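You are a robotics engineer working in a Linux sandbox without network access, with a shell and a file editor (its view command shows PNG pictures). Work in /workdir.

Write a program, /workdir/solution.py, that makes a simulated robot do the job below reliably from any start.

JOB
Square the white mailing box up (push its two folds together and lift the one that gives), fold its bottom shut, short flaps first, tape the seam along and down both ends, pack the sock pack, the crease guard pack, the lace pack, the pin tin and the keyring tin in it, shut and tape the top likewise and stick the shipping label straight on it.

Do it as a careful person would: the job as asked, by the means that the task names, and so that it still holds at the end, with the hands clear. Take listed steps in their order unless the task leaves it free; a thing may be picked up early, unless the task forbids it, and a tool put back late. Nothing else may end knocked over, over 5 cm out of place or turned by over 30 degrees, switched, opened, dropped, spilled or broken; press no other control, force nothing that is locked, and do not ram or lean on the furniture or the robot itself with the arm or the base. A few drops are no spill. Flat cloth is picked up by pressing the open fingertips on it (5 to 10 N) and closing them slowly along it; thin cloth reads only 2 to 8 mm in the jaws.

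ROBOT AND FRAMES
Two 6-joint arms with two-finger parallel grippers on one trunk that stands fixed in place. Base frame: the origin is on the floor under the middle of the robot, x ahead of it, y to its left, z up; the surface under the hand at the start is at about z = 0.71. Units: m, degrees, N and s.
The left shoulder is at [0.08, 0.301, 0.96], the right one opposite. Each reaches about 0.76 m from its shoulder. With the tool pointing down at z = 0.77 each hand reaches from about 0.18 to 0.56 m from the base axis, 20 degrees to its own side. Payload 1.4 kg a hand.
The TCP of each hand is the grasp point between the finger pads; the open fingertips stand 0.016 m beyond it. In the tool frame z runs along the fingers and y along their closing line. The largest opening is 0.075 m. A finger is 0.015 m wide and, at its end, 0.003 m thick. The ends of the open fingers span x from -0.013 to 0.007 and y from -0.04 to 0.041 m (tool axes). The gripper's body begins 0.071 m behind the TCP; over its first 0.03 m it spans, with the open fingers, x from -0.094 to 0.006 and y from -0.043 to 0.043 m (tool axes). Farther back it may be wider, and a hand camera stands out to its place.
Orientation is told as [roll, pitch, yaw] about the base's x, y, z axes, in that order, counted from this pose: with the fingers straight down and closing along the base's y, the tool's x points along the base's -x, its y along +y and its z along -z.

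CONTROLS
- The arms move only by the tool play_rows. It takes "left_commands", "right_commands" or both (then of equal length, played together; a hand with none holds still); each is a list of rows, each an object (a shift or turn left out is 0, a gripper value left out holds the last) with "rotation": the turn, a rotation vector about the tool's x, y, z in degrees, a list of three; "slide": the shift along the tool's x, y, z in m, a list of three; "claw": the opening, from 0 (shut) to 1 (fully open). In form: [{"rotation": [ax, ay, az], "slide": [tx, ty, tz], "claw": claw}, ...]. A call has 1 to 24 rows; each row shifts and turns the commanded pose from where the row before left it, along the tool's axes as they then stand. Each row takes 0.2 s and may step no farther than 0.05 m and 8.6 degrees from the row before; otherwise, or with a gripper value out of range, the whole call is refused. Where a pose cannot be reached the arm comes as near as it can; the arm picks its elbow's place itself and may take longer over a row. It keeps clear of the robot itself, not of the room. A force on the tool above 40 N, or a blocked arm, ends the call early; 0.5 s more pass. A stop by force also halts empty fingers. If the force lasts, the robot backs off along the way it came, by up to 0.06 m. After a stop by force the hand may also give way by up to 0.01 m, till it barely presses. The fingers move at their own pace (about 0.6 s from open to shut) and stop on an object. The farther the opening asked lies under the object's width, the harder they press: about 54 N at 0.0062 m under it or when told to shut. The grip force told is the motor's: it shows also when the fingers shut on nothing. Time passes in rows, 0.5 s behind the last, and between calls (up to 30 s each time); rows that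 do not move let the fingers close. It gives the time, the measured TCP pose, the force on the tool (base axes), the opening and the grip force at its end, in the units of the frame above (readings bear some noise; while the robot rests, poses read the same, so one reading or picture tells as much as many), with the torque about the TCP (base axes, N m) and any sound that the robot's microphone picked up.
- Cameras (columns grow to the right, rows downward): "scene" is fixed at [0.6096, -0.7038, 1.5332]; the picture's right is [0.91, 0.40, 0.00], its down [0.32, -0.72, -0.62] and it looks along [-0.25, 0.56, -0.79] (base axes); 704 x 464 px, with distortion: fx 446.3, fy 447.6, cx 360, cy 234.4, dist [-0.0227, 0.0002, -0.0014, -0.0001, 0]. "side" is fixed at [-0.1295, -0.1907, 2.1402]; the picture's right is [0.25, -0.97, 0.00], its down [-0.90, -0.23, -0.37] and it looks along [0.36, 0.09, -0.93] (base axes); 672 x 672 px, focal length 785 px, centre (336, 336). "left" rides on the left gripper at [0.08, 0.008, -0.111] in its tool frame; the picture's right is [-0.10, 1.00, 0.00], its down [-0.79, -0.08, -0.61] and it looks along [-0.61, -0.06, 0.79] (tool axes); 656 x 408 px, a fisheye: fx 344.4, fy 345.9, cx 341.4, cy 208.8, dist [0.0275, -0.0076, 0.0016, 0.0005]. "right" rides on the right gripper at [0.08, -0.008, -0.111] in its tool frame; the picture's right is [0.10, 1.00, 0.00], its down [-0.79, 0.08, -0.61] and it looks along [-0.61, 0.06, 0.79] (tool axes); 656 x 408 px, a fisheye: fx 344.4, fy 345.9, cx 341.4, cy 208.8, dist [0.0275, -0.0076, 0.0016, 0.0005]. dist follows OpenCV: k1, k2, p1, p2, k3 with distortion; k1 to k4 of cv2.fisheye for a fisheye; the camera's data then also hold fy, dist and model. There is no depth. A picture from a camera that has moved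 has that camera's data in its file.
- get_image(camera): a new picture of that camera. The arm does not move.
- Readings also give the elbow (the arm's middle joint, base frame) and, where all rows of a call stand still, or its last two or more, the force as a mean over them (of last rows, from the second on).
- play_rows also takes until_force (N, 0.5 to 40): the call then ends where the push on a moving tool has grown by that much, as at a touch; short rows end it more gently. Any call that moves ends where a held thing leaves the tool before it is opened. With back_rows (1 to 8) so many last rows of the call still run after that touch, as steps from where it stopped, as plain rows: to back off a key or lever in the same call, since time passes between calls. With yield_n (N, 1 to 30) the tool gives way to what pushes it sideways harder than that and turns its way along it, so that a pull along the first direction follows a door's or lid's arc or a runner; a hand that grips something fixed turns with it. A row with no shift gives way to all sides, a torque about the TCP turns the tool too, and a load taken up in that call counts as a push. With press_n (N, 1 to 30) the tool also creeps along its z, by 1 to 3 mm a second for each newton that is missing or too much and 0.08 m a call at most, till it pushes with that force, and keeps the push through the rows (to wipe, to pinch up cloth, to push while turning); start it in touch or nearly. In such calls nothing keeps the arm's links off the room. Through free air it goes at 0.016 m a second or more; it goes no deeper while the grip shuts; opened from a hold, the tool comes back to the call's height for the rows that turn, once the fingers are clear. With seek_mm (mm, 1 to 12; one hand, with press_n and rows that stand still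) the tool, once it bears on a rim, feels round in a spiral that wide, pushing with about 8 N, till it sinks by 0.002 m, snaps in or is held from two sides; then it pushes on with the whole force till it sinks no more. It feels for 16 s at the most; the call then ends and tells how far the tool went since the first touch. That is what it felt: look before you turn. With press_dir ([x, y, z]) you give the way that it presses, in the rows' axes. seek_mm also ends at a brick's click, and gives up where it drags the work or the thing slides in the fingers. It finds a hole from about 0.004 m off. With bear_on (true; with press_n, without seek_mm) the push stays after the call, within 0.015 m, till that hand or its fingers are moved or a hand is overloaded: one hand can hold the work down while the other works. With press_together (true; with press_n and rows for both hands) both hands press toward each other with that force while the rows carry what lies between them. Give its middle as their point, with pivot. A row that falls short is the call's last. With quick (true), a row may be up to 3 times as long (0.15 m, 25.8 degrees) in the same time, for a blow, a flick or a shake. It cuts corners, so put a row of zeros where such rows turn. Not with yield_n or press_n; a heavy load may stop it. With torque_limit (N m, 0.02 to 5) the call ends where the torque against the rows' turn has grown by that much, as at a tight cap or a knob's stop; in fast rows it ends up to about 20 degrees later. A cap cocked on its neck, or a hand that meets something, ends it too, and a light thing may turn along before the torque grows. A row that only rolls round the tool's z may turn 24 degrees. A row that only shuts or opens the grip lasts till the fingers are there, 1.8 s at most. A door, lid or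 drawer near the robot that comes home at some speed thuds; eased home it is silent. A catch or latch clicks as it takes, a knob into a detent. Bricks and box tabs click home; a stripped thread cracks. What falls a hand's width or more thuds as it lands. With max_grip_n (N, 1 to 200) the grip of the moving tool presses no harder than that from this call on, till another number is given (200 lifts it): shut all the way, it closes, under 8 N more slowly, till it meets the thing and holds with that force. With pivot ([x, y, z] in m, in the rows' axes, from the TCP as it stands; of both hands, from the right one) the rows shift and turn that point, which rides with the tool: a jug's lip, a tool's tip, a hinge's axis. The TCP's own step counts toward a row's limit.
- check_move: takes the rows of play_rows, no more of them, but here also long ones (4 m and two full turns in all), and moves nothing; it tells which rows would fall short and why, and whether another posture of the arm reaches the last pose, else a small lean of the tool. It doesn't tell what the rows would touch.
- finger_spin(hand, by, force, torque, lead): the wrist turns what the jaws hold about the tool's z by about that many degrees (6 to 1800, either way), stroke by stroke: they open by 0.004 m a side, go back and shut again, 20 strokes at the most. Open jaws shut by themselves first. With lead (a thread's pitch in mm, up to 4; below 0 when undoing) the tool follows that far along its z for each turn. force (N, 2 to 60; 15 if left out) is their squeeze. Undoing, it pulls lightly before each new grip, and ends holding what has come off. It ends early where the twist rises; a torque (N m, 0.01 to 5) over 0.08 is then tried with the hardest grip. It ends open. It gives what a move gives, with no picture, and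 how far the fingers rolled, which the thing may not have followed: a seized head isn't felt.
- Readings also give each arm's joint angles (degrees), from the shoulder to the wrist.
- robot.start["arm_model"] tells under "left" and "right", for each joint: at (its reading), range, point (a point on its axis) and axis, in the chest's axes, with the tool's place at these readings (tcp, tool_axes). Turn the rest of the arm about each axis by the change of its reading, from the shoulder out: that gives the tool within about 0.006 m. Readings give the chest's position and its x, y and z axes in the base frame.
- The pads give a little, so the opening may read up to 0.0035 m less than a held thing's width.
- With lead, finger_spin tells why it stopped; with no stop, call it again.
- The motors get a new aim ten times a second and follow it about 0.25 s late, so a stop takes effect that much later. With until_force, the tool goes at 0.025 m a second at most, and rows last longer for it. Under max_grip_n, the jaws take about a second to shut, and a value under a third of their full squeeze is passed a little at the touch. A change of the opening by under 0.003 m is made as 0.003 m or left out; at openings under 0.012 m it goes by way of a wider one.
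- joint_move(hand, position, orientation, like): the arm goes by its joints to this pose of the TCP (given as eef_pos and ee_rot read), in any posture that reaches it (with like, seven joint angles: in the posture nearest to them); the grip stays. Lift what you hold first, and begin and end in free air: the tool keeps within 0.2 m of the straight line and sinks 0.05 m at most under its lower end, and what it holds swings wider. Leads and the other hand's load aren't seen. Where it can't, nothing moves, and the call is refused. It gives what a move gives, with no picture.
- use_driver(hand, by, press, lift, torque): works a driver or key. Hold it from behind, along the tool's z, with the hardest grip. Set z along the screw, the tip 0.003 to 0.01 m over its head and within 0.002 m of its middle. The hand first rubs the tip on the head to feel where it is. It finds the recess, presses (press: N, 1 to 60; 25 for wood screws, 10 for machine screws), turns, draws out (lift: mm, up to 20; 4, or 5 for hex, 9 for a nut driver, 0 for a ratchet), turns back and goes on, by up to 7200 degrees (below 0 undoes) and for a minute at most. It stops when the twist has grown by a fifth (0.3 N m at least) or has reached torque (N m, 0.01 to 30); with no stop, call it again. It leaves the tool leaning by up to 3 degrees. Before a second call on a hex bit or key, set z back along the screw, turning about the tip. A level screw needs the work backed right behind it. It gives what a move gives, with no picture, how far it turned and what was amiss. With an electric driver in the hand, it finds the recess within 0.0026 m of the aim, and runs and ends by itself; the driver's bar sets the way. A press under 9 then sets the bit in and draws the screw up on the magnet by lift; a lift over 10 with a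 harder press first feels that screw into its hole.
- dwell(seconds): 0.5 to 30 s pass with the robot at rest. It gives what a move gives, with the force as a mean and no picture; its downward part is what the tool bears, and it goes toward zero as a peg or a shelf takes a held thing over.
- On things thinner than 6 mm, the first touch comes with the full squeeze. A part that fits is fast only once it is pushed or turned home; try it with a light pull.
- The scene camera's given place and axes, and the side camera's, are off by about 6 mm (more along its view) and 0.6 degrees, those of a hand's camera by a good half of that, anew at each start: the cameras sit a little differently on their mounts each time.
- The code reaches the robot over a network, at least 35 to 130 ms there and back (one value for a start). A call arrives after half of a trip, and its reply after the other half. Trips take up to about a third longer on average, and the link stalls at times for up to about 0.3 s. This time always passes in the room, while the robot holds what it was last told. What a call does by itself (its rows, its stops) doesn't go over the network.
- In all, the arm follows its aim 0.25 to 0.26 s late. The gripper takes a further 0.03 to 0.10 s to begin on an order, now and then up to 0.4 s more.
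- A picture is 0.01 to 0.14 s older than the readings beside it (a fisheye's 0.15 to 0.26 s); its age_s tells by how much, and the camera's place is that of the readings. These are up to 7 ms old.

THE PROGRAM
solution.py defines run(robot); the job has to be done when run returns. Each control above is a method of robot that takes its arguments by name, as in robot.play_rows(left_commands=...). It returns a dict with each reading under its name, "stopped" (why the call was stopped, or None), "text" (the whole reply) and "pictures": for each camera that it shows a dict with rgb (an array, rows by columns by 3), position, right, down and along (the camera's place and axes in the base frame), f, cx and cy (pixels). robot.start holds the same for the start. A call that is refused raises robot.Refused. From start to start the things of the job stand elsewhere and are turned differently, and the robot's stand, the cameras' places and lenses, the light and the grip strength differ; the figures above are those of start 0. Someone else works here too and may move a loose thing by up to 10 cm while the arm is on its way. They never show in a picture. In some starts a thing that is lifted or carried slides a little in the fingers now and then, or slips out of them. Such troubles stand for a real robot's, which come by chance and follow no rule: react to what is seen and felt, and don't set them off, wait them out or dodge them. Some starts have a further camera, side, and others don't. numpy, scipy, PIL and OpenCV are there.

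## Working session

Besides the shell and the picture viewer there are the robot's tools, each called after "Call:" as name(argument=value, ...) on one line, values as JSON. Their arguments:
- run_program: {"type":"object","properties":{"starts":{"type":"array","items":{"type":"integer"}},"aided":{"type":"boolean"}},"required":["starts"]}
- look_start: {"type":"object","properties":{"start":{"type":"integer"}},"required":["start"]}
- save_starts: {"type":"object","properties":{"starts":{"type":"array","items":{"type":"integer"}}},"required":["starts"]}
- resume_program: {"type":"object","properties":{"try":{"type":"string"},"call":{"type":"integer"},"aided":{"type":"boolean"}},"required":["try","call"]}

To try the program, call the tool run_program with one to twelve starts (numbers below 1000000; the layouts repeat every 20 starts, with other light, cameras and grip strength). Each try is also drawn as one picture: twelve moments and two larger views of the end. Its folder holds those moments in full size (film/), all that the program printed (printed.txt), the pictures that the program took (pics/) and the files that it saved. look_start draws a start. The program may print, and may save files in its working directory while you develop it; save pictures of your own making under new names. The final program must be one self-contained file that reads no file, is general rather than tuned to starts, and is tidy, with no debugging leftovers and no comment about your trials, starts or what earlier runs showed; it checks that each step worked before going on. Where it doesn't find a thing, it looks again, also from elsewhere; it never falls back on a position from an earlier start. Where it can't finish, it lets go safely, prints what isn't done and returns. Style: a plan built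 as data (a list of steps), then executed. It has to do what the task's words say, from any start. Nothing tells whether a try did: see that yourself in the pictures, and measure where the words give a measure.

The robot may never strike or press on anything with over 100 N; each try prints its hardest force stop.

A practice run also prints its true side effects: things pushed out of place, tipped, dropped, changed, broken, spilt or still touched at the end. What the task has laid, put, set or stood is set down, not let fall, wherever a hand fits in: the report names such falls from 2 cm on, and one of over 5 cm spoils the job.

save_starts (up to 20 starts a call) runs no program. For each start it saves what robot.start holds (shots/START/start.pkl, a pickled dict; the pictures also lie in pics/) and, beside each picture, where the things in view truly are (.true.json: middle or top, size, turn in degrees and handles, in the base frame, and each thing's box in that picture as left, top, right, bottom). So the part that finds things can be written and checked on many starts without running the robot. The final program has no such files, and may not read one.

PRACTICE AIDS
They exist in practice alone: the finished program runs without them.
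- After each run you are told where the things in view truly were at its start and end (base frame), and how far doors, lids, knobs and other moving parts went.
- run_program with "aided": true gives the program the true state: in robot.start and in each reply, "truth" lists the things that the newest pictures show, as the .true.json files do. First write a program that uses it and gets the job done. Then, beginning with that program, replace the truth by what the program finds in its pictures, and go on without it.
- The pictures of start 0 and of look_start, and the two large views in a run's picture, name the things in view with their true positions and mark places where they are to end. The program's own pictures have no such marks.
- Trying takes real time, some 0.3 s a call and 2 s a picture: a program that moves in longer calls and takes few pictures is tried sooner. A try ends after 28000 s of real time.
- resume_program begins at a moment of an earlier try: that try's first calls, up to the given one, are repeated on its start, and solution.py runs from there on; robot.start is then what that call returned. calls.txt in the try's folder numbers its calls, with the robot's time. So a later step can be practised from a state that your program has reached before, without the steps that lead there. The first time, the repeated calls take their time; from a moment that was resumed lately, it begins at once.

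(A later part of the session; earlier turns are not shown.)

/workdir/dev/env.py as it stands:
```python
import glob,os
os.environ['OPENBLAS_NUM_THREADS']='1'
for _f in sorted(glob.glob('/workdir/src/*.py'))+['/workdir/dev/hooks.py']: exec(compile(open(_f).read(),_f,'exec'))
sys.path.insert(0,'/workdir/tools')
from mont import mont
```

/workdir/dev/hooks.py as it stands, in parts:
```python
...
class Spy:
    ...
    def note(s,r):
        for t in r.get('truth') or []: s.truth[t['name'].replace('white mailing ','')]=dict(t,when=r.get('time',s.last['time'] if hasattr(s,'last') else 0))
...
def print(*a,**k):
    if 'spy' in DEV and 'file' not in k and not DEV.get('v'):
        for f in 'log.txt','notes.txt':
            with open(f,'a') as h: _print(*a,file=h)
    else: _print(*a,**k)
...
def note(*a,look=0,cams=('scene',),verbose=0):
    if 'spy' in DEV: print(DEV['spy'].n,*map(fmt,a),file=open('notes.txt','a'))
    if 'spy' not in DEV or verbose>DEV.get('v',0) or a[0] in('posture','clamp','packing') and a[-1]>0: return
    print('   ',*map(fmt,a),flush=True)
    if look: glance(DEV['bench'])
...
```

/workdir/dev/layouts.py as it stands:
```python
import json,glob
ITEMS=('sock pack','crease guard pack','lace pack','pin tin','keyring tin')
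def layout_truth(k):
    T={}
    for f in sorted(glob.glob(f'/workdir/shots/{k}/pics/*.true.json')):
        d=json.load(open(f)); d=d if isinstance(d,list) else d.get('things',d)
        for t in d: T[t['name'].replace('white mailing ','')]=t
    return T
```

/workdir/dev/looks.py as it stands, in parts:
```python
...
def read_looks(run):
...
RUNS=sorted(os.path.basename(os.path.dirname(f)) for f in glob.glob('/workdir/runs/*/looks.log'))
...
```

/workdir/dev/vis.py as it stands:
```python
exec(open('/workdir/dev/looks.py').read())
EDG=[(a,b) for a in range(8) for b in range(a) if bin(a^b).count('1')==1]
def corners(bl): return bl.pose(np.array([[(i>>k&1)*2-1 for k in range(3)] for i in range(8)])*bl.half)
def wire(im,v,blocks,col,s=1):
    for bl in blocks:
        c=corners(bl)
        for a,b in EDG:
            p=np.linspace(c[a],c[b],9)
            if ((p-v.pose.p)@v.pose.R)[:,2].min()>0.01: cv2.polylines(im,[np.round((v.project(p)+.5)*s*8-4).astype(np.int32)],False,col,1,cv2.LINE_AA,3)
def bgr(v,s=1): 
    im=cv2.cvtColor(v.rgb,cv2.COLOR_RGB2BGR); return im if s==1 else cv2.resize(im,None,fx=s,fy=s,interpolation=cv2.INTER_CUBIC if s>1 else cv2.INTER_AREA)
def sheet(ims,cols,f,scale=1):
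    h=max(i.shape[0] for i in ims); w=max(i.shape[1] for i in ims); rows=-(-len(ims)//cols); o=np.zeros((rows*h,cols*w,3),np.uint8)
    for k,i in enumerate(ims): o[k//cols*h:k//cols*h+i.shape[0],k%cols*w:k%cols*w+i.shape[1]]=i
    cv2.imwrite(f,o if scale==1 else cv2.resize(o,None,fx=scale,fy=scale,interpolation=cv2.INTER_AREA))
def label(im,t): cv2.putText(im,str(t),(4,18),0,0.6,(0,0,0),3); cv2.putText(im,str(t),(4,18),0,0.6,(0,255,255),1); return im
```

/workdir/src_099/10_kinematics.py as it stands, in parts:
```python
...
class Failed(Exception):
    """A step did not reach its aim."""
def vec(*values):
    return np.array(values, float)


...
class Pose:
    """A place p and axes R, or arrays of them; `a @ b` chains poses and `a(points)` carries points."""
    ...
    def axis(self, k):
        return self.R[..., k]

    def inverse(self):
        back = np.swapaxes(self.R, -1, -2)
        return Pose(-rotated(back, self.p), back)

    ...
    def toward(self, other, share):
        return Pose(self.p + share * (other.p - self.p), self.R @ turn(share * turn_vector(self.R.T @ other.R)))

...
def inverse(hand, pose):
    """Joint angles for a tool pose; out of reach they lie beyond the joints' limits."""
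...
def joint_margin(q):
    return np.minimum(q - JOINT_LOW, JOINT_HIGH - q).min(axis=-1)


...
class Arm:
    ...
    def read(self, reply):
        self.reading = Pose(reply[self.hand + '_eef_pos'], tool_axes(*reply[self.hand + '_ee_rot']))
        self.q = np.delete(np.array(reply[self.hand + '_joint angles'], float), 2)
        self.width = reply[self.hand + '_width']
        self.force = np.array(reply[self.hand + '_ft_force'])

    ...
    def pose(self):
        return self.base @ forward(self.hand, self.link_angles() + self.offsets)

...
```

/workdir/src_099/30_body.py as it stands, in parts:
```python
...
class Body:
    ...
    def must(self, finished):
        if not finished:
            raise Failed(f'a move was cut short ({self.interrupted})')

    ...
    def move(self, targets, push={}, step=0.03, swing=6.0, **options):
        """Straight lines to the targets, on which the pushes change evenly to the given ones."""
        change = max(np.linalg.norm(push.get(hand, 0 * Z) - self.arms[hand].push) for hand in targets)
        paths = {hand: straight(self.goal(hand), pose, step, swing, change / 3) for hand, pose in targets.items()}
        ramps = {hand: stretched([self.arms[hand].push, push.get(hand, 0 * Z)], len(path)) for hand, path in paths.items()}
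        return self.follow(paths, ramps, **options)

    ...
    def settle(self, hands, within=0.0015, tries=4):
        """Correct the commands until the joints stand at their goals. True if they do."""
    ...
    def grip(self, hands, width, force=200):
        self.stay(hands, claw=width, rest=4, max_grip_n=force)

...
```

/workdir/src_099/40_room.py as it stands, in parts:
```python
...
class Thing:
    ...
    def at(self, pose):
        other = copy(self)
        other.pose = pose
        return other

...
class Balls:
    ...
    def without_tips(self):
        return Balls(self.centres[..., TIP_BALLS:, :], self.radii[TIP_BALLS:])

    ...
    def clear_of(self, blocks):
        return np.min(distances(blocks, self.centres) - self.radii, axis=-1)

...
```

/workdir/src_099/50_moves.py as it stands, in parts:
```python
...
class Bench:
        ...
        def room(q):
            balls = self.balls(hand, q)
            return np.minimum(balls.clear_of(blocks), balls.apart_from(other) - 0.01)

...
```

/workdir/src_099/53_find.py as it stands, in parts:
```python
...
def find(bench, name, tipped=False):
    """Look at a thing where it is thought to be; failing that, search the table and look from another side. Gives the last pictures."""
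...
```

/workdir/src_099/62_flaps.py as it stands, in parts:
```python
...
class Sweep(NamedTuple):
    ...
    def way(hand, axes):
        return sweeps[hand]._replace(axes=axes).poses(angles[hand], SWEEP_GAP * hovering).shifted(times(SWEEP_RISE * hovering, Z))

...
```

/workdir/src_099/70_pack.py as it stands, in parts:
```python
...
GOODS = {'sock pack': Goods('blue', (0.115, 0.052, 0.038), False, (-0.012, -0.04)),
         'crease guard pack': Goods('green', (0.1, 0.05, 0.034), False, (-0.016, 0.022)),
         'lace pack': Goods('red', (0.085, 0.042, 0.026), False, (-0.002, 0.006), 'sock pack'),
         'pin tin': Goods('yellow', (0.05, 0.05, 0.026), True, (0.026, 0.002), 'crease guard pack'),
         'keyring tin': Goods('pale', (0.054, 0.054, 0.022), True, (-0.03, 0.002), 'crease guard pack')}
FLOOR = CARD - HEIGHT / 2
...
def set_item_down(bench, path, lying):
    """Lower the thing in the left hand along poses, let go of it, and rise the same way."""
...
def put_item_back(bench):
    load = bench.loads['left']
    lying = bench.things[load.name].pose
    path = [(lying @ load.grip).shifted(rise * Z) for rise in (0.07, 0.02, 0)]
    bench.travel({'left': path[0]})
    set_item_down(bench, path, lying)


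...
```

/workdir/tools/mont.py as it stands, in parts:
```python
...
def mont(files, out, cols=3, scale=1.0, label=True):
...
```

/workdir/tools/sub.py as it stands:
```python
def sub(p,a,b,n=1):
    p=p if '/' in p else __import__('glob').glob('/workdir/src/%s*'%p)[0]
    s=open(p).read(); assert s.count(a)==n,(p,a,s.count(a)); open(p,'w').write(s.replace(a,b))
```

```bash
cd /workdir; sed -n 1,135p src/40_room.py | cut -c1-160; ls runs/100_start1001/pics
```

```text
# ---------------------------------------------------------------- shapes of the box, the arms and the room

CARD, BOARD, FLAT = 0.0035, 0.006, 178.0
LENGTH, WIDTH, HEIGHT, FLAP = 0.24, 0.17, 0.101, 0.0865
LEFT, RIGHT, NEAR, FAR = (1, 0), (-1, 0), (0, 1), (0, -1)
SHORT_SIDES, LONG_SIDES = (LEFT, RIGHT), (NEAR, FAR)
DECK, END, TAPE = (HEIGHT + CARD) / 2, LENGTH / 2 + CARD, 0.047
# Places along the seam, which runs on down both ends.
SEAM = np.arange(-END - 0.03, END + 0.031, 0.005)


def pieces(*corners):
    """A line through these corners, cut into short pieces, each with its two ends."""
    stops = [np.linspace(a, b, 2 + int(np.linalg.norm(np.subtract(b, a)) / 0.009)) for a, b in zip(corners, corners[1:])]
    return np.vstack([np.stack([line[:-1], line[1:]], axis=1) for line in stops])


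def ring(radius, z):
    angles = np.linspace(0, 360, 25)
    return triple(radius * cos(angles), radius * sin(angles), z)


def patch(length, width, count=5):
    """Points spread over a rectangle round the origin."""
    shares = (np.arange(count) + 0.5) / count - 0.5
    return triple(length * shares[:, None], width * shares, 0).reshape(-1, 3)


def outline(length, width):
    return pieces(*triple(vec(1, 1, -1, -1, 1) * length / 2, vec(1, -1, -1, 1, 1) * width / 2, 0))


class Block:
    def __init__(self, pose, size):
        self.pose, self.half = pose, np.array(size, float) / 2

    def moved(self, pose):
        return Block(pose @ self.pose, 2 * self.half)

    def points(self, spacing=0.03):
        counts = 2 + (2 * self.half / spacing).astype(int)
        return self.pose(triple(*np.meshgrid(*map(np.linspace, -self.half, self.half, counts))).reshape(-1, 3))

    def edges(self):
        faces = [outline(*2 * self.half[:2]) + end * self.half * Z for end in (-1, 1)]
        posts = [pieces(self.half * (x, y, -1), self.half * (x, y, 1)) for x in (-1, 1) for y in (-1, 1)]
        return self.pose(np.vstack(faces + posts))


def block_between(low, high):
    return Block(Pose((np.array(low) + high) / 2), np.array(high) - low)


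def distances(blocks, points, most=0.11):
    """Signed distance of each point from the nearest block, as far as it is below `most`."""
    columns = np.ascontiguousarray(points.reshape(-1, 3).T, np.float32)
    nearest = np.full(columns.shape[1], most)
    for block in blocks:
        place, extent = np.float32([block.pose.p, np.abs(block.pose.R) @ block.half + most])
        near = np.flatnonzero(np.abs(columns[2] - place[2]) < extent[2])
        for k in 1, 0:
            near = near[np.abs(columns[k, near] - place[k]) < extent[k]]
        beyond = np.abs(block.pose.R.T @ (columns[:, near] - place[:, None])) - block.half[:, None]
        nearest[near] = np.minimum(nearest[near], np.sqrt(np.sum(np.maximum(beyond, 0) ** 2, axis=0)) + np.minimum(beyond.max(axis=0), 0))
    return nearest.reshape(points.shape[:-1])


def disc(radius, height):
    """Blocks that fill an upright cylinder."""
    return [Block(Pose(R=rz(angle)), (1.83 * radius, 0.76 * radius, height)) for angle in (0, 45, 90, 135)]


def hidden(blocks, eye, points):
    """Which points the blocks hide from the eye."""
    if not blocks:
        return np.zeros(len(points), bool)
    shapes = [(block.pose.p, block.pose.R, block.half - 0.0005) for block in blocks]
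    places, axes, halves = (np.array(column)[:, None] for column in zip(*shapes))
    start, way = (eye - places) @ axes[:, 0], (points - eye) @ axes[:, 0] + 1e-12
    middle, spread = -start / way, np.abs(halves / way)
    return np.any(np.maximum((middle - spread).max(axis=-1), 0) < np.minimum((middle + spread).min(axis=-1), 0.997), axis=0)


class Thing:
    """Something rigid: its pose and, in its own axes, blocks that fill it, the edges it shows, and spots of each of its colours.

    It is searched for within `turning` degrees of its heading, and taken as found from the first `least_quality` on
    where it is expected, from the second on elsewhere."""
    least_quality = 0.09, 0.17

    def __init__(self, parts, lines=(), turning=90, **spots):
        self.pose, self.parts, self.lines, self.turning, self.spots = Pose(), parts, lines, turning, spots

    def guesses(self):
        """The ways in which it may lie, the expected one first."""
        return [self]

    def likelihood(self, blocks):
        """How well its place agrees with what else is there."""
        return 1

    def edges(self):
        return self.pose(np.vstack(self.lines))

    def paint(self):
        """Colours with spots that have them (1) or lack them (-1)."""
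        return [(colour, self.pose(spots), 1) for colour, spots in self.spots.items()]

    def at(self, pose):
        other = copy(self)
        other.pose = pose
        return other

    def blocks(self):
        return [part.moved(self.pose) for part in self.parts]

    def points(self):
        return np.vstack([block.points() for block in self.blocks()])


class Box(Thing):
    """The mailing box. Its pose lies in its middle, with x along the length and z through the open ends.

    A side is (±1, 0) for a short wall and (0, ±1) for a long one; an end is -1 or 1, along z.
    `corner` is the angle between the walls, and a flap's angle is 0 when it is straight and 90 when it is shut.
    `bare` tells the places of the upper seam that have no tape yet."""
    turning, least_quality = 50, (0.06, 0.09)

    def __init__(self, pose, corner=90.0):
        self.pose, self.corner, self.top_end, self.bare = pose, corner, 1, np.ones(len(SEAM), bool)
        self.flaps = {(side, end): 0.0 for side in SHORT_SIDES + LONG_SIDES for end in (-1, 1)}

    @property
784_left.json
784_left.png
785_scene.json
785_scene.png
787_left.json
787_left.png
```

```bash
cd /workdir; grep -h "packing keyring" runs/094_*/notes.txt runs/092_*/notes.txt | sed "s/ *packing keyring tin//" | tr -s ' ' | head -24; echo; grep -h "packing pin" runs/094_*/notes.txt | sed "s/ *packing pin tin//" | tr -s ' '; sed -n 238,302p src/40_room.py | cut -c1-170
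```

```text
594 [ 83.2 -14.9 -0. 0. 0.6 -3.6 -16.3 0.1 0. 9.3] 0.2575
573 [-91.5 -19.5 0.1 0. 0.9 0. -20. -4.9 4. 7.5] 0.07245
717 [ 56.3 -13.7 -0. -0.1 0.9 -0. -18.2 -2.5 1.3 11.9] 0.2666
692 [-52.5 -15. 0. -0. 0.8 -0.3 -15.6 -2.9 1.6 7.8] 0.3895
620 [-31.5 -13.4 0. 0. 1. 0.1 -17.4 0.2 4.6 10.9] 0.07548
699 [-62.2 1.7 -20.9 -0.1 0.9 -2.2 -16.1 -1.8 -0.8 15.1] -0.1732
 [-62.2 1.7 -20.9 -0.1 0.9 -2.2 -16.1 -1.8 -0.8 15.1] -0.1732
624 [-85.5 -17.4 -0. -0. 0.3 -4.5 -18. -0.2 1.9 7. ] 0.2566
647 [-58.8 -15.8 -0.1 -0.1 0.5 -0. -16.9 -0.2 4.1 17.2] 0.3087
682 [-48. -16.8 -0. -0. 0.4 -1.3 -17.8 0. 3.4 13. ] -0.09775
 [-48. -16.8 -0. -0. 0.4 -1.3 -17.8 0. 3.4 13. ] -0.09775
576 [ 61.1 -14.1 0. 0. 0.5 -0.4 -18.2 -0. 2.8 26. ] 0.03768
574 [-106.4 -14.7 0. 0.2 0.3 -1.4 -16.7 0. 2.9 8.8] 0.2351
684 [-79.3 -16. 0.2 -0. 0.2 -0.1 -17.9 -3.2 0.4 6.6] 0.272
774 [ 69.4 -19.4 0. 0. 0.5 -0.2 -16.5 -4.8 4.9 20.5] 0.1896
661 [ 37.6 -20.6 0.1 -0. 0.1 -2.3 -17.2 -5.8 -0.6 9.8] 0.2246
762 [-93.8 -15.5 0.1 -0. 0.4 -1.9 -15.6 -1. -5.1 5.6] 0.5442
620 [-93.1 -21.5 0. 0. 0.7 -0.3 -16.6 -4.3 2.7 4.9] 0.2865
626 [-83.9 -15.3 0.2 0. 0.4 -0.3 -18.5 -1.6 3.1 22.9] 0.004453
637 [-80. -15.9 0. 0.2 0.9 0.4 -17.9 0.1 3.8 5.6] 0.2123
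718 [-88.9 -16. -0.1 -0.1 1. -2.8 -17.4 -0.1 2.6 3.5] 0.2036

559 [-28.8 1.5 -0.1 -0. 0.6 0.3 -12.1 -0.8 -3.5 17.3] 0.1983
540 [ 26.1 2.3 0.3 -0.1 0.5 1.1 -12.7 -0.1 0. 18.9] 0.03823
685 [ 54.7 1. 0. 0. 0.2 2.2 -13.5 -4.7 -2.1 9.8] 0.2056
659 [ 49.1 1.6 0. 0. 0.5 0.4 -11.9 -1.2 -0.1 9.6] 0.4346
584 [-119.9 0.7 -0. 0.1 0.9 0.8 -13.5 -2.8 3.4 14. ] -0.1132
 [-119.9 0.7 -0. 0.1 0.9 0.8 -13.5 -2.8 3.4 14. ] -0.1132
666 [ 62.6 4.7 -0.2 -0. 0.1 1.4 -11.4 -3.9 -2.7 13.5] -0.07326
 [ 62.6 4.7 -0.2 -0. 0.1 1.4 -11.4 -3.9 -2.7 13.5] -0.07326
591 [ 24.9 1.9 0.1 -0.1 0.9 1.9 -12.4 -1. -3.1 16.2] 0.1793
619 [-80.3 0.2 0.1 -0. 0.9 0. -12.8 -0.2 1.4 12.2] 0.4485
624 [-95.2 0.3 -0. 0.1 0.5 0.1 -14.1 -1.8 2.1 25.8] -0.1939
 [-95.2 0.3 -0. 0.1 0.5 0.1 -14.1 -1.8 2.1 25.8] -0.1939
650 [-111.9 0.8 0. 0. 0.2 0.3 -13.9 -0.8 10. 25.8] -0.3744
 [-111.9 0.8 0. 0. 0.2 0.3 -13.9 -0.8 10. 25.8] -0.3744
544 [109.1 0. -0. 0. 0.9 1.1 -14.7 0. 1.6 10.8] 0.02947


PLATFORM_FRONT = 0.168
ROBOT_BLOCKS = [block_between((-0.2, -0.433, 0.782), (PLATFORM_FRONT, 0.433, 0.858)), block_between((-0.2, -0.08, 0.7), (0.08, 0.08, 1.7)),
                *(Block(Pose(shoulder(hand) - 0.03 * Z), (0.13, 0.13, 0.15)) for hand in HANDS)]
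# Balls that fill the hand, as x, y, z in the tool's axes and a radius; a finger's y counts from its pad.
FINGER_BALLS = np.array([(-0.009, 0.001, 0.012, 0.004), (0.003, 0.001, 0.012, 0.004), (-0.014, 0.005, -0.006, 0.006),
                         (0.002, 0.005, -0.006, 0.006), (-0.027, 0.01, -0.03, 0.01), (-0.002, 0.01, -0.03, 0.01),
                         (-0.073, 0.017, -0.06, 0.014), (-0.04, 0.017, -0.06, 0.014), (-0.006, 0.017, -0.06, 0.014)])
HAND_BALLS = np.array([(x, y, -0.085, 0.016) for x in (-0.08, -0.044, -0.008) for y in (-0.03, 0.03)]
                      + [(-0.044, 0, z, 0.033) for z in (-0.11, -0.14, -0.175)] + [(x, 0, -0.11, 0.013) for x in (0.01, 0.03, 0.05)]
                      + [(0.08, 0, -0.111, 0.023)])
TIP_BALLS = 8


class Balls:
    """Balls that fill a thing: their centres, for one or many of its poses, and their radii."""

    def __init__(self, centres, radii):
        self.centres, self.radii = centres, radii

    def without_tips(self):
        return Balls(self.centres[..., TIP_BALLS:, :], self.radii[TIP_BALLS:])

    def seen_from(self, pose):
        back = pose.inverse()
        return Balls(self.centres @ np.swapaxes(back.R, -1, -2) + back.p[..., None, :], self.radii)

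    def clear_of(self, blocks):
        return np.min(distances(blocks, self.centres) - self.radii, axis=-1)

    def hide(self, eye, points):
        """Which points the balls hide from the eye; those round the eye itself do not count."""
        way, toward = points - eye, self.centres - eye
        nearest = times(np.clip(toward @ way.T / dot(way, way), 0, 1), way) - toward[:, None]
        return np.any((dot(nearest, nearest) < self.radii[:, None] ** 2)[np.linalg.norm(toward, axis=1) > self.radii + 0.012], axis=0)

    def apart_from(self, other):
        a, b = self.centres, other.centres
        squares = dot(a, a)[..., None] + dot(b, b)[..., None, :] - 2 * a @ np.swapaxes(b, -1, -2)
        return np.min(np.sqrt(np.maximum(squares, 0)) - self.radii[:, None] - other.radii, axis=(-1, -2))


def arm_balls(arm, q, width, held=None):
    """An arm from the fingertips to the elbow, with the balls of a held thing (tool axes and radius)."""
    tool, points, axes = chain(arm.hand, q + arm.offsets)
    fingers = np.repeat(FINGER_BALLS + (0, width / 2, 0, 0), 2, axis=0)
    fingers[::2, 1] *= -1
    hand = np.vstack([fingers, HAND_BALLS] + ([] if held is None else [held]))
    elbow, wrist, neck = (points[..., k:k + 1, :] for k in (2, 3, 4))
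    centres = np.concatenate([hand[:, :3] @ np.swapaxes(tool.R, -1, -2) + tool.p[..., None, :],
                              neck + 0.066 * SIDE[arm.hand] * axes[..., 4:5, :], (neck + wrist) / 2,
                              wrist + np.linspace(0, 1, 6)[:, None] * (elbow - wrist)], axis=-2)
    return Balls(centres @ arm.base.R.T + arm.base.p, np.concatenate([hand[:, 3], [0.04, 0.04], np.full(6, 0.046)]))


def touching(point, inward, R, width=0.0):
    """The tool pose whose fingertips, centred on a point of a surface, just touch that surface."""
    reach = 0.01 * np.abs(dot(R[..., 0], inward)) + (width / 2 + 0.003) * np.abs(dot(R[..., 1], inward))
    return Pose(point - rotated(R, TIP) - times(reach, inward), R)


CHANCE = np.random.default_rng(0)
```

```bash
cd /workdir/runs/100_start1001; python3 - <<'E'
import cv2
a=cv2.imread('pics/784_left.png'); b=cv2.imread('pics/785_scene.png'); f=cv2.imread('film.png')[600:1000,0:640]
import sys; sys.path.insert(0,'/workdir/tools'); from mont import mont
h,w=b.shape[:2]
mont([a,b,f],'/tmp/m.png',2,1.0,False)
E
```

```text
(no output)
```

View /tmp/m.png

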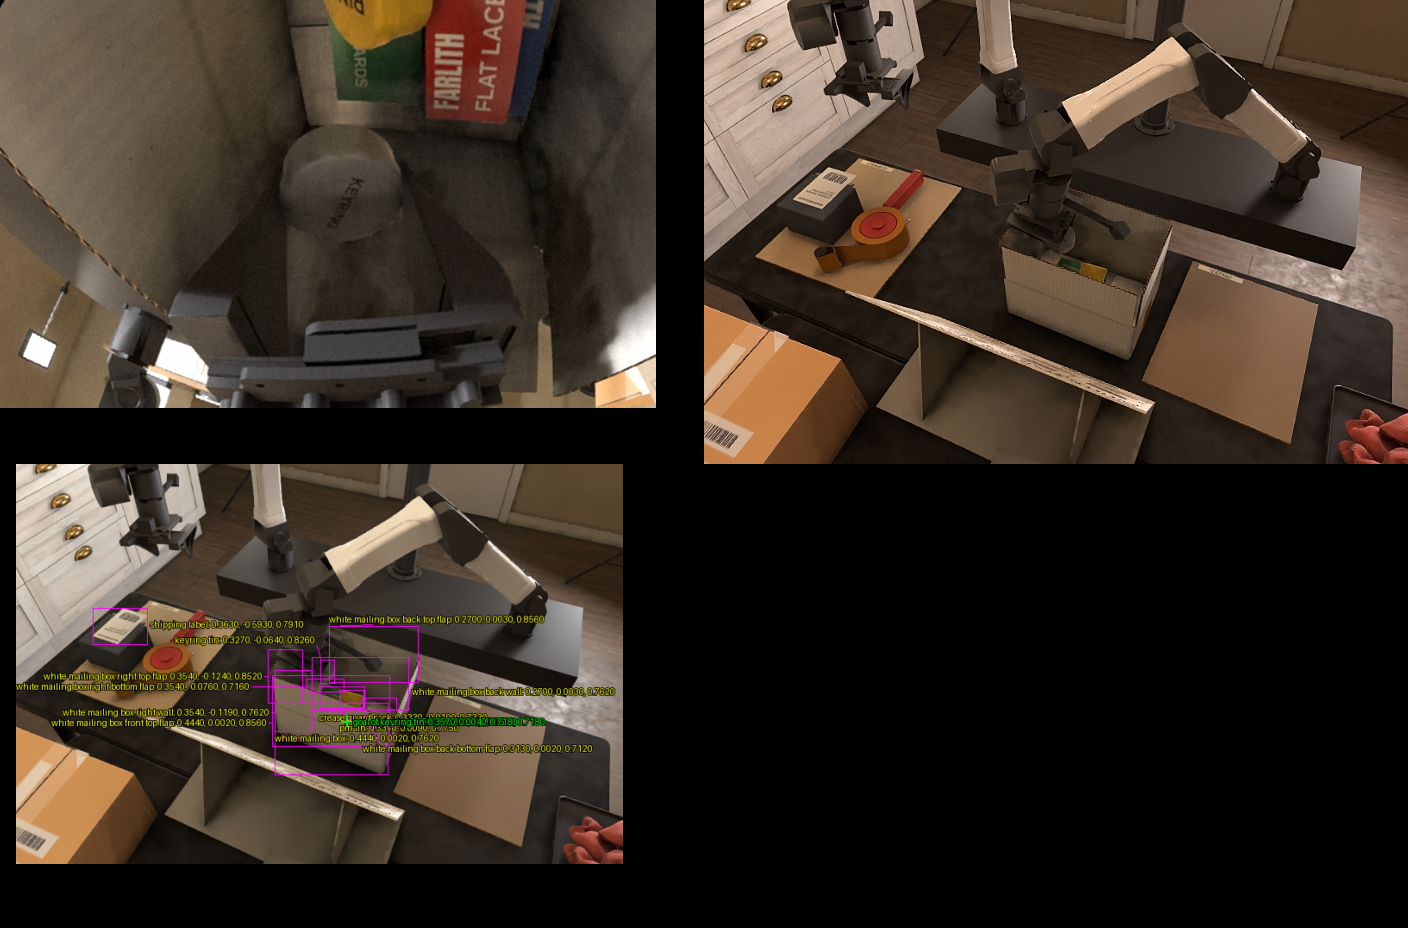

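```bash
cd /workdir; cat dev/sim.py | cut -c1-220; grep -h "packing crease\|packing lace" runs/094_*/notes.txt | grep "^[0-9]" | sed "s/ *packing//" | tr -s ' ' | sort -k2,2 | cut -c1-100
```

```text
# offline perfect robot on any layout
exec(open('/workdir/dev/env.py').read()); exec(open('/workdir/dev/layouts.py').read())
class Nominal:
    offsets=np.zeros(6); base=Pose()
    def __init__(s,h): s.hand=h
W={}; CUR={}
def low(k,v): W[k]=min(W.get(k,999),float(np.min(v)))
LIM={'j':4,'k':9,'r':5,'a':5}
def report():
    s=' '.join('%s %.0f'%kv for kv in sorted(W.items()) if kv[1]<LIM[kv[0][0]]); W.clear(); return s
_play=Body.play; _commands=Body.commands
def play(s,goals,claw=None,**kw):
    b=CUR['b']; count=max(len(x) for x in goals.values()); B={}; aim=DEV.get('aim','')
    if claw is not None:
        for h in goals: s.arms[h].width=s.robot.w[h]=s.robot.stop(h,claw[h] if isinstance(claw,dict) else claw)
    for h,a in s.arms.items():
        q=stretched([a.state,*goals.get(h,[a.state])],count)[:,:6]; B[h]=b.balls(h,q)
        if h in goals:
            skip=['box','table']+[n for n in b.things if n in aim or (n==FEEDER and 'label' in aim)]
            own=arm_balls(a,q,a.width); low('j'+h[0],joint_margin(q))
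            for n,t in b.things.items():
                if n not in skip and not b.holder(n) and not (n in GOODS and 'stick' in aim): low('r'+h[0]+':'+n.split()[0],1000*(B[h] if 'pack' not in aim and 'gun' not in aim else own).without_tips().clear_of(t.blocks(
    if 1:
        ap=1000*B['left'].apart_from(B['right']); low('apart',ap)
        if ap.min()<-5 and 'gun' not in aim: OUT.append('   apart %.0f in '%ap.min()+'>'.join(f.name for f in traceback.extract_stack()[-6:-1]))
    return _play(s,goals,claw,**kw)
def commands(s,h,st):
    out=_commands(s,h,st); P=Pose([p.p for p in out],np.array([p.R for p in out]))
    B=arm_balls(Nominal(h),inverse(h,P),s.arms[h].width); d=distances(ROBOT_BLOCKS,B.centres)-B.radii; i=np.unravel_index(d.argmin(),d.shape); low('k%s%d@%.2f'%(h[0],i[1],round(B.centres[i][2]*20)/20),1000*d.min()); retu
Body.play=play; Body.commands=commands
class Dry:
    Refused=KeyError
    def __init__(s,bench): s.b=bench; s.t=0; s.w={h:0.075 for h in HANDS}; s.n=0; bench.body.robot=s
    def stop(s,h,w):
        aim=DEV.get('aim',''); l=s.b.loads[h]
        if l: return max(w,l.width-.001)
        if 'gun' in aim: return max(w,.05 if h=='left' and CUR.get('hold')==BY_THE_ROLL else .022)
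        for n,g in GOODS.items():
            if n in aim: return max(w,g.size[1]-.001)
        return w
    def reply(s):
        r={'stopped':None,'heard':'snap' if any(abs(np.hypot(*a.push[:2])-3.5)<.1 for a in s.b.body.arms.values()) else 'rip'}; s.n+=1
        for h,a in s.b.body.arms.items():
            P=forward(h,a.goal); e=Rotation.from_matrix(P.R@np.diag([-1.,1,-1])).as_euler('xyz',degrees=True)
            r.update({h+'_eef_pos':P.p,h+'_ee_rot':e,h+'_joint angles':np.insert(a.goal,2,0),h+'_width':s.w[h],h+'_ft_force':-a.push,h+'_ft_torque':0*Z})
        return r
    def play_rows(s,**kw): s.t+=0.6+0.2*max(len(kw.get(h+'_commands',[])) for h in HANDS); return s.reply()
    def dwell(s,seconds): s.t+=seconds; return s.reply()
_gg=grip_gun
def grip_gun(b,gun,hold): CUR['hold']=hold; _gg(b,gun,hold)
_tg=[0]
def tip_gap(body): _tg[0]-=0.003; return _tg[0]
def glance(*a): return []
def layout(k,raw=False):
    T=layout_truth(k); L=T['shipping label']; lab=Pose(L['centre'],rz(L['yaw']+90))
    a=np.array([(.445,.37,0),(.35,.375,0),(.26,.38,0),(.405,.25,0),(.29,.255,0)])-(.35,.325,0); have=[i for i,n in enumerate(ITEMS) if n in T]
    bb=np.array([T[ITEMS[i]]['centre'] for i in have])*(1,1,0); a=a[have]; a0,b0=a-a.mean(0),bb-bb.mean(0)
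    yaw=angle_of((a0*b0).sum(),cross(a0,b0)[:,2].sum()); board=Pose(bb.mean(0)-rz(yaw)@a.mean(0)+.713*Z,rz(yaw))
    sh=np.round(((lab.p[:2]-(.37,-.512))+(board.p[:2]-(.35,.325)))/2/.05)*.05
    mk=lambda P,yaw,size=None:dict(centre=P,yaw=yaw,size=size); y=L['yaw']
    T.update({'prize board':mk(board.p,yaw-90,(.25,.3,.006)),'tan work board':mk(lab((-.005,.072,-.078)),y,(.29,.35,.006)),'red tape gun':mk(lab((-.007,.147,-.046)),y+90),
              'mailing box leaflet':mk(vec(.603+sh[0],.03+sh[1],.843),-90)})
    T.update(EXTRA.get(k,{}))
    return T if raw else {n:true_thing(n,T) for n in ALL()}
EXTRA=pload('/workdir/dev/extra.pkl') if os.path.exists('/workdir/dev/extra.pkl') else {}
def survey(body,shift): return []
def take_stock(sights): return dict(CUR['things'])
def fit(sights,thing,*a,**k): return thing
def judge(sights,thing,blocks,doubt=1): return Finding(thing,100.,100.)
def locate(sights,guesses,*a): return Finding(guesses[0],100.,100.)
def read_box(s,f,bl): return Finding(f.thing.folded(SHORT_SIDES+LONG_SIDES,90.) if 'seam' in DEV['aim'] else f.thing,100.,100.)
def tape_along(*a): return -np.ones(len(SEAM))
def shares(*a): return [0.4]
def glance(*a): return []
_viewpoint=viewpoint
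def viewpoint(b,hand,points,az,el,others):
    try: P=_viewpoint(b,hand,points,az,el,others)
    except Failed: OUT.append('NO VIEW %s %s'%(DEV['aim'],hand)); raise
    c=P@b.body.arms[hand].mount; L=b.body.lenses[hand]; d=c.p-(points.min(0)+points.max(0))/2; bl=b.obstacles()
    CUR.setdefault('views',[]).append((DEV['aim'],hand,az,el,heading(d),angle_of(np.hypot(*d[:2]),d[2]),np.linalg.norm(d),sample(L.free,L.pixels(c.inverse()(points))).mean(),b.box.pose.inverse()(c.p))); return P
def new_bench(things):
    start=pickle.load(open('/workdir/shots/0/start.pkl','rb'))
    class R: pass
    r=R(); r.start=start; body=Body(r)
    for h,a in body.arms.items():
        a.mount=a.reading.inverse()@View(h,start['pictures'][h]).pose; a.goal=a.solve(placed(h,*REST))[:6]; a.q=a.goal; a.aim=forward(h,a.goal)
    b=CUR['b']=Bench(body); Dry(b); DEV.update(aim=''); CUR['things']=things; W.clear(); return b
OUT=[]
def begin(b,aim):
    r=report()
    if r: OUT.append('%s: %s'%(DEV['aim'],r))
    DEV['aim']=aim; CUR['acts']=CUR.get('acts',[])+[aim]
def note(*a,look=0,cams=0,verbose=0):
    if a[0] in('clamp','posture','packing','meet') and a[-1]<CUR.get('lim',0.1) or CUR.get('talk'): OUT.append('   %s| '%DEV['aim']+' '.join(map(fmt,a)))
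def dry_job(things,first=None,last=None,b=None):
    b=b or new_bench(things); OUT.clear(); CUR['acts']=[]; aims=[st.aim for st in PLAN]; index=lambda t:next(i for i,a in enumerate(aims) if t in a)
    for st in PLAN[index(first) if first else 0:index(last)+1 if last else None]:
        try: achieve(b,st._replace(tries=2 if st.act is roll_box else 1))
        except Failed as e: OUT.append('STOPPED %s'%e); break
    begin(b,'end'); return b
475 crease guard pack [-82. -12.4 -0. 0.2 0.8 -0.1 -10. -0.1 9.8 6.9] 0.3731
480 crease guard pack [-92. -11.7 -0. 0.2 0.2 -1.6 -8.6 -0.3 8.6 7.4] 0.3317
495 crease guard pack [ 43.5 -10.2 0. 0.2 0.2 -0. -8. -0. 10. 13.6] 0.07889
511 crease guard pack [62.9 -6.9 0.1 -0. 0.9 0. -5.3 1.1 10. 5.1] -0.2183
522 crease guard pack [ 96.8 -13.1 0. 0.2 0.1 -0.2 -9.2 -0. 8.3 6.3] 0.4485
544 crease guard pack [-63.2 -9.7 -0.1 0. 0.4 0.1 -8.2 -0.1 6.9 3. ] 0.6253
556 crease guard pack [ 40.9 -11.7 0. 0.1 0.5 0.7 -8.5 -0.5 7. 12.1] 0.5256
561 crease guard pack [-89.2 -10.1 0. 0.2 0.8 0.7 -7.1 -0. 10. 8. ] -0.05214
568 crease guard pack [166.8 -6.9 0. -0.1 0.2 -0.9 -8.2 0. 8.3 9.3] 0.4109
590 crease guard pack [-77.8 -14.3 0. 0.3 0. 0.2 -7.5 0.1 5.7 0.8] 0.5462
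622 crease guard pack [ 42.7 -14.2 -0.1 0.3 0.2 0.8 -8.8 -0. 6.4 6.3] 0.6041
506 lace pack [29. -0.1 0. -0. 0.7 -0. 7.4 -0. 1. 8.8] 0.9952
512 lace pack [-81.9 -0.2 0. -0. 0.7 -0.2 5.9 -0.1 3.3 5.9] 0.9738
526 lace pack [-9.8 0.2 -0. -0. 0.7 -0.2 6.2 -0. 0.3 8.4] 1.031
549 lace pack [-158.1 -0. 0. 0. 0.3 -0.1 4.6 -0. 0.1 10.1] 1.071
557 lace pack [-167.4 -0.2 0. 0. 0.9 0. 5.9 -0.2 4.7 8.9] 0.9196
587 lace pack [-27.6 -0. 0. -0. 0.2 -0.4 9.9 -0. 1.7 8.5] 0.9191
592 lace pack [-154.9 -2.3 -0. -0.1 0.5 0. 4.7 0.1 1.2 12.2] 0.9948
598 lace pack [ 1.9 0.8 -0. 0.1 0.3 -0.2 7.8 0.1 2.5 10.6] 0.9218
623 lace pack [33.1 -0.2 -0. 0. 0.3 -0. 8.4 -0.1 3.5 7.5] 0.9169
632 lace pack [-6.9 -0.4 -0. 0. 0.4 -0.1 7.6 0.1 0.7 10.7] 0.9797
653 lace pack [-30.4 0.6 0.1 0.1 0.3 -0.2 8.7 0.2 2.3 5.9] 0.7462
```

```bash
cd /workdir; export MALLOC_TRIM_THRESHOLD_=500000000 MALLOC_MMAP_THRESHOLD_=500000000; cat > dev/f3.py <<'E'
exec(open('/workdir/dev/vis.py').read())
for run in [r for r in RUNS if r[:3] in('092','094')]:
    out=[]
    for L in read_looks(run):
        if L['kind']=='confirm' and L['name']=='box' and 'pack' in L['aim'] and ('tin' in L['aim']):
            t=L['true']; f=L['found']; f=getattr(f,'thing',f); B=t.pose.inverse()
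            e=lambda x:'%3.0f,%3.0f'%tuple((B.R@(x.pose.p-t.pose.p)*1000)[:2]*np.sign(t.pose.axis(0)[1]))
            out.append('%s bel %s seen %s'%(L['aim'][9:12],e(L['things']['box']),e(f) if f else '-'))
            if 'key' in L['aim']:
                T=L['T']; g=[]
                for n in GOODS:
                    if n in T and n!='keyring tin':
                        tp=np.array(T[n]['centre']); s=np.sign(t.pose.axis(0)[1]); g.append('%s %3.0f,%3.0f(%2.0f,%2.0f)'%(n[:2],*(B(tp)[:2]*1000*s),*(B.R@(L['things'][n].pose.p-tp)*1000*s)[:2]))
                out.append(' '.join(g))
    print(run[-3:],' | '.join(out))
E
python3 dev/f3.py
```

```text
201 pin bel  -0, -1 seen  -1, -2 | key bel  -0, -1 seen  -0, -2 | so -12,-37( 2,-3) cr -16, 32( 3, 2) la -10,-29( 1, 1) pi  13, 41( 0,-1)
202 pin bel  -0, -2 seen   0, -1 | key bel   0, -2 seen  -1, -1 | so -11,-40(-0, 2) cr -14, 38(-2, 1) la -11,-29(-4, 2) pi  10, 43(-2, 1)
204 pin bel  -0, -0 seen  -1, -1 | key bel  -0, -0 seen  -0,  0 | so -14,-40(-2, 2) cr -16, 31(-3,-1) la -21,-33(-1, 2) pi   5, 37(-1, 1)
207 pin bel  -1,  4 seen  -2,  2 | key bel  -1,  4 seen  -1,  3 | so -12,-39(-4, 4) cr -11, 38(-5, 4) la -14,-30(-2, 6) pi   7, 37(-2, 2)
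208 pin bel   0, -1 seen  -2,  0 | key bel   0, -1 seen  -1, -1 | so -11,-38( 2, 1) cr -14, 38( 2, 1) la -20,-39( 1, 2) pi  13, 35( 2, 1)
210 pin bel   1,  3 seen   1,  2 | key bel   1,  3 seen   0,  2 | so  -9,-40(-2, 3) cr -14, 34(-1, 2) la  -8,-30(-1, 4) pi   9, 38(-0, 2)
212 
213 pin bel   2,  0 seen   3,  1 | key bel   2,  1 seen   3,  1 | so  -5,-37( 0,21) cr -10, 36(-2,16) la -10,-26( 1, 5) pi  11, 44( 1, 2)
214 pin bel   0, -1 seen   0, -1 | key bel   0, -1 seen   2, -0 | so -10,-38(-2, 0) cr -17, 33(-1, 1) la -12,-29(-1, 3) pi  11, 42(-1, 1)
216 pin bel   0, -1 seen   1, -2 | key bel   0, -1 seen   1, -2 | so  -8,-40( 0, 1) cr -14, 34(-2, 1) la -12,-29( 1, 3) pi  11, 45(-1, 1)
223 pin bel   0,  2 seen   0,  1 | key bel   0,  2 seen   1,  1 | so  -9,-34( 0, 2) cr -14, 38( 1, 2) la  -8,-31(-1, 7) pi  13, 42( 0, 2)
225 pin bel  -3,  0 seen  -3, -2 | key bel  -3,  0 seen  -1, -2 | so -12,-39(-2, 2) cr -14, 39(-2,-2) la -13,-27(-3, 3) pi   8, 43(-2, 0)
228 pin bel   2, -1 seen   3, -1 | key bel   2, -1 seen   3, -1 | so -10,-42( 3, 1) cr -13, 35( 3, 1) la  -8,-31( 1, 4) pi  11, 44( 3, 0)
229 pin bel  -2,  2 seen  -0,  0 | key bel  -2,  3 seen  -0, -0 | so  -7,-37(-1,-0) cr -14, 32(-2, 3) la  -6,-31(-2, 5) pi   8, 39(-1, 4)
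231 pin bel  -1, -3 seen   1, -2 | key bel  -0, -3 seen   2, -2 | so -10,-38(-0, 4) cr -14, 34( 2,-2) la -12,-27( 1, 2) pi  14, 47( 1, 0)
232 pin bel   1, -1 seen   1,  1 | key bel   1, -0 seen   0,  1 | so -10,-42(14, 6) cr -14, 33(14, 6) la  -9,-31( 2, 6) pi  21, 37( 3, 3)
233 pin bel   2,  1 seen   2,  1 | key bel   2,  2 seen   3,  1 | so -11,-39( 1, 2) cr -13, 38( 2, 1) la -13,-27( 1, 2) pi  19, 40( 2, 2)
235 pin bel   2,  2 seen   3, -0 | key bel   2,  2 seen   2,  2 | so  -8,-36(-2,-2) cr -15, 38(-3,-4) la -12,-27(-0, 1) pi  13, 44(-0, 1)
237 pin bel  -1, -3 seen   0, -1 | key bel  -1, -3 seen  -2, -2 | so -10,-39(-1, 4) cr -15, 37( 2, 1) la -12,-25(-1, 3) pi  17, 47( 1, 0)
239 pin bel   2,  1 seen   2,  2 | key bel   2,  1 seen   3,  1 | so  -8,-43( 3, 7) cr -14, 37(-0, 2) la  -9,-28(-0, 8) pi  15, 47( 0, 3)
```

```bash
cd /workdir; export MALLOC_TRIM_THRESHOLD_=500000000 MALLOC_MMAP_THRESHOLD_=500000000; python3 - <<'E'
import sys; sys.path.insert(0,'/workdir/tools')
from sub import sub
sub('70','''"""A thing to pack, and its place on the floor of the box or on the thing under it."""''','''"""A thing to pack, its place in the box, and the thing that it is to lie on."""''')
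sub('70',"(-0.002, 0.006), 'sock pack')","(-0.012, -0.032), 'sock pack')")
sub('70',"(0.026, 0.002), 'crease","(0.011, 0.037), 'crease")
sub('70',"(-0.03, 0.002), 'crease","(-0.045, 0.037), 'crease")
sub('70','''    """Where the middle of a thing's underside is to be, in the axes of the box. It follows a thing under it only as far as the hand has room."""
    goods = GOODS[name]
    if goods.under is None:
        return vec(*goods.place, FLOOR)
    under, planned, leeway = bench.things[goods.under], vec(*GOODS[goods.under].place), 0.016 / (1 + bench.attempt)
    *place, level = bench.box.pose.inverse()(under.pose.p)
    return vec(*np.clip(place, planned - leeway, planned + leeway) + goods.place, level + under.size[2] / 2)
''','''    """Where the middle of a thing's underside is to be, in the axes of the box. It leaves its place only to stay well on the thing under it."""
    goods, box = GOODS[name], bench.box.pose
    if goods.under is None:
        return vec(*goods.place, FLOOR)
    under, leeway = bench.things[goods.under], 0.016 / (1 + bench.attempt)
    within = under.size[:2] / 2 - 0.014
    borne = np.clip(under.pose.inverse()(box((*goods.place, 0)))[:2], -within, within)
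    *place, level = box.inverse()(under.pose((*borne, under.size[2] / 2)))
    return vec(*goods.place + np.clip(vec(*place) - goods.place, -leeway, leeway), level)
''')
sub('70','''        margins = [joint_margin(taking) / 7,''','''        room = inside.without_tips().clear_of(walls) / 0.009 - bench.attempt / 5
        margins = [joint_margin(taking) / 7,''')
sub('70','''joint_margin(laying) / 10, inside.without_tips().clear_of(walls) / 0.009, inside''','''joint_margin(laying) / 10, np.minimum(room, 3 * room - 0.6), inside''')
sub('70','''    """Lower the thing in the left hand along poses, let go of it, and rise the same way."""
    body, load = bench.body, bench.loads['left']
    for pose in path[1:-1]:
        body.must(body.move({'left': pose}, step=0.018))
    body.settle(['left'])
    body.move({'left': path[-1]}, step=0.008, rest=1)
    note('laid', body.arms['left'].width, body.arms['left'].miss * 1000) #DEV
    body.grip(['left'], load.width + 0.01)
    bench.load('left', None)
    bench.things[load.name] = bench.things[load.name].at(lying)
    for pose in path[-2::-1]:
        body.move({'left': pose}, step=0.02)
''','''    """Lower the thing in the left hand along poses, let go of it unless the hand is held up on the way, and rise the same way."""
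    body, load = bench.body, bench.loads['left']
    for count, pose in enumerate(path[1:-1], 1):
        body.must(body.move({'left': pose}, step=0.018, rest=1))
        note('lowered', (body.pose('left').p - pose.p) * 1000, verbose=1) #DEV
        if body.pose('left').p[2] > pose.p[2] + 0.013:
            rise_along(body, path[:count])
            raise Failed(f'something is in the way of the {load.name}')
    body.settle(['left'])
    body.move({'left': path[-1]}, step=0.008, rest=1)
    note('laid', body.arms['left'].width, body.arms['left'].miss * 1000) #DEV
    body.grip(['left'], load.width + 0.01)
    bench.load('left', None)
    bench.things[load.name] = bench.things[load.name].at(lying)
    rise_along(body, path[:-1])


def rise_along(body, path):
    for pose in path[::-1]:
        body.move({'left': pose}, step=0.02)
''')
sub('70','''    set_item_down(bench, list(laid), Pose(''','''    path = [laid[0], laid[1], laid[1].toward(laid[2], 0.6), laid[2], laid[2].toward(laid[3], 0.5), laid[3]]
    set_item_down(bench, path, Pose(''')
sub('53','''        put_item_back(bench)
    find(bench, name)''','''        put_item_back(bench)
        find(bench, 'box')
    find(bench, name)''')
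E
grep -n "def keep_hold" -A32 src/50_moves.py; grep -n "def back_off" -A22 src/50_moves.py;  grep -n "def travel" -A42 src/50_moves.py; grep -h " laid " runs/094_*/notes.txt | head -12
```

```text
126:    def keep_hold(self, hand):
127-        """Fails if the fingers show that they no longer have the load, which is then to be sought below them."""
128-        load = self.loads[hand]
129-        if not load.fills(self.body.arms[hand]):
130-            self.load(hand, None)
131-            if load.name in self.things:
132-                thing, lost = self.things[load.name], self.body.pose(hand) @ load.grip.inverse()
133-                self.things[load.name] = thing.at(Pose((*lost.p[:2], thing.pose.p[2]), rz(heading(lost.axis(0)))))
134-            raise Failed(f'the {load.name} is not in the {hand} hand')
135-
136-    def back_off(self):
137-        """Get the hands out of whatever they touch, keeping what they carry."""
138-        body = self.body
139-        body.call('dwell', seconds=0.5)
140-        for hand, arm in body.arms.items():
141-            with suppress(Failed):
142-                if self.loads[hand]:
143-                    self.keep_hold(hand)
144-            body.stay([hand], claw=None if self.loads[hand] else max(arm.width + 0.012, 0.03), rest=3)
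145-        for hand in HANDS:
146-            back = Z if self.loads[hand] else unit(0.3 * Z - body.goal(hand).axis(2))
147-            for distance in 0.05, 0.025:
148-                with suppress(Failed):
149-                    if self.balls(hand).clear_of(self.obstacles()) < 0.04:
150-                        body.withdraw({hand: distance * back})
151-
152-    def posture(self, hand, poses, boxes, axes, freedom, width=0.0, others=None, push=0 * Z):
153-        """The tool axes that leave the arm most room in `poses(axes)`, which are shared out among some states of the box.
154-
155-        They differ from `axes` by no more than the angles of `freedom` about the tool's y, x and z. The command for a push
156-        lies well beyond the true pose, and the robot wants that clear of its trunk too."""
157-        arm, room = self.body.arms[hand], self.obstacles('box')
158-        scenes = [box.blocks() for box in boxes]
136:    def back_off(self):
137-        """Get the hands out of whatever they touch, keeping what they carry."""
138-        body = self.body
139-        body.call('dwell', seconds=0.5)
140-        for hand, arm in body.arms.items():
141-            with suppress(Failed):
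142-                if self.loads[hand]:
143-                    self.keep_hold(hand)
144-            body.stay([hand], claw=None if self.loads[hand] else max(arm.width + 0.012, 0.03), rest=3)
145-        for hand in HANDS:
146-            back = Z if self.loads[hand] else unit(0.3 * Z - body.goal(hand).axis(2))
147-            for distance in 0.05, 0.025:
148-                with suppress(Failed):
149-                    if self.balls(hand).clear_of(self.obstacles()) < 0.04:
150-                        body.withdraw({hand: distance * back})
151-
152-    def posture(self, hand, poses, boxes, axes, freedom, width=0.0, others=None, push=0 * Z):
153-        """The tool axes that leave the arm most room in `poses(axes)`, which are shared out among some states of the box.
154-
155-        They differ from `axes` by no more than the angles of `freedom` about the tool's y, x and z. The command for a push
156-        lies well beyond the true pose, and the robot wants that clear of its trunk too."""
157-        arm, room = self.body.arms[hand], self.obstacles('box')
158-        scenes = [box.blocks() for box in boxes]
99:    def travel(self, targets, claw=None, rest=0):
100-        """Bring the hands to poses in free air, together where they stay apart. Fingers shut first and open last."""
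101-        body = self.body
102-        goals = {hand: body.states(hand, [pose])[0, :6] for hand, pose in targets.items()}
103-        wanted = {hand: 0 if self.loads[hand] else body.arms[hand].width if claw is None else for_hand(claw, hand) for hand in targets}
104-        narrow = {hand: min(width, body.arms[hand].width) for hand, width in wanted.items()}
105-        for hand, width in narrow.items():
106-            body.arms[hand].width, body.arms[hand].trim = width, np.zeros(6)
107-        standing = {hand: self.balls(hand) for hand in HANDS}
108-        order = sorted(goals, key=lambda hand: -self.balls(hand, goals[hand]).apart_from(standing[OTHER[hand]]))
109-        paths = {}
110-        for hand in order:
111-            paths[hand] = self.route(hand, goals[hand], standing[OTHER[hand]])
112-            standing[hand] = self.balls(hand, goals[hand])
113-        turns = [{hand: path} for hand, path in paths.items()]
114-        if len(paths) == 2:
115-            left, right = (self.balls(hand, stretched([body.arms[hand].state, *paths[hand]], 30)[:, :6]) for hand in HANDS)
116-            if left.apart_from(right).min() > min(0.04, standing['left'].apart_from(standing['right']) - 0.002):
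117-                turns = [paths]
118-        for moves in turns:
119-            body.must(body.play(moves, claw=None if claw is None else narrow, rest=rest * (wanted == narrow)))
120-        if wanted != narrow:
121-            body.stay(targets, claw=wanted, rest=3)
122-
123-    def retire(self, hands=HANDS):
124-        self.travel({hand: placed(hand, *REST) for hand in hands})
125-
126-    def keep_hold(self, hand):
127-        """Fails if the fingers show that they no longer have the load, which is then to be sought below them."""
128-        load = self.loads[hand]
129-        if not load.fills(self.body.arms[hand]):
130-            self.load(hand, None)
131-            if load.name in self.things:
132-                thing, lost = self.things[load.name], self.body.pose(hand) @ load.grip.inverse()
133-                self.things[load.name] = thing.at(Pose((*lost.p[:2], thing.pose.p[2]), rz(heading(lost.axis(0)))))
134-            raise Failed(f'the {load.name} is not in the {hand} hand')
135-
136-    def back_off(self):
137-        """Get the hands out of whatever they touch, keeping what they carry."""
138-        body = self.body
139-        body.call('dwell', seconds=0.5)
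140-        for hand, arm in body.arms.items():
141-            with suppress(Failed):
488 laid 0.0511 [-0.898 -0.094  0.752]
    laid 0.0511 [-0.898 -0.094  0.752]
519 laid 0.049 [ 2.474 -3.886  3.837]
    laid 0.049 [ 2.474 -3.886  3.837]
552 laid 0.0409 [-0.065 -2.034  1.369]
    laid 0.0409 [-0.065 -2.034  1.369]
587 laid 0.049 [ 0.298 -0.414 -0.345]
    laid 0.049 [ 0.298 -0.414 -0.345]
624 laid 0.0525 [ 1.079 -2.711  4.185]
    laid 0.0525 [ 1.079 -2.711  4.185]
468 laid 0.0508 [ 0.657 -0.751  3.387]
    laid 0.0508 [ 0.657 -0.751  3.387]
```

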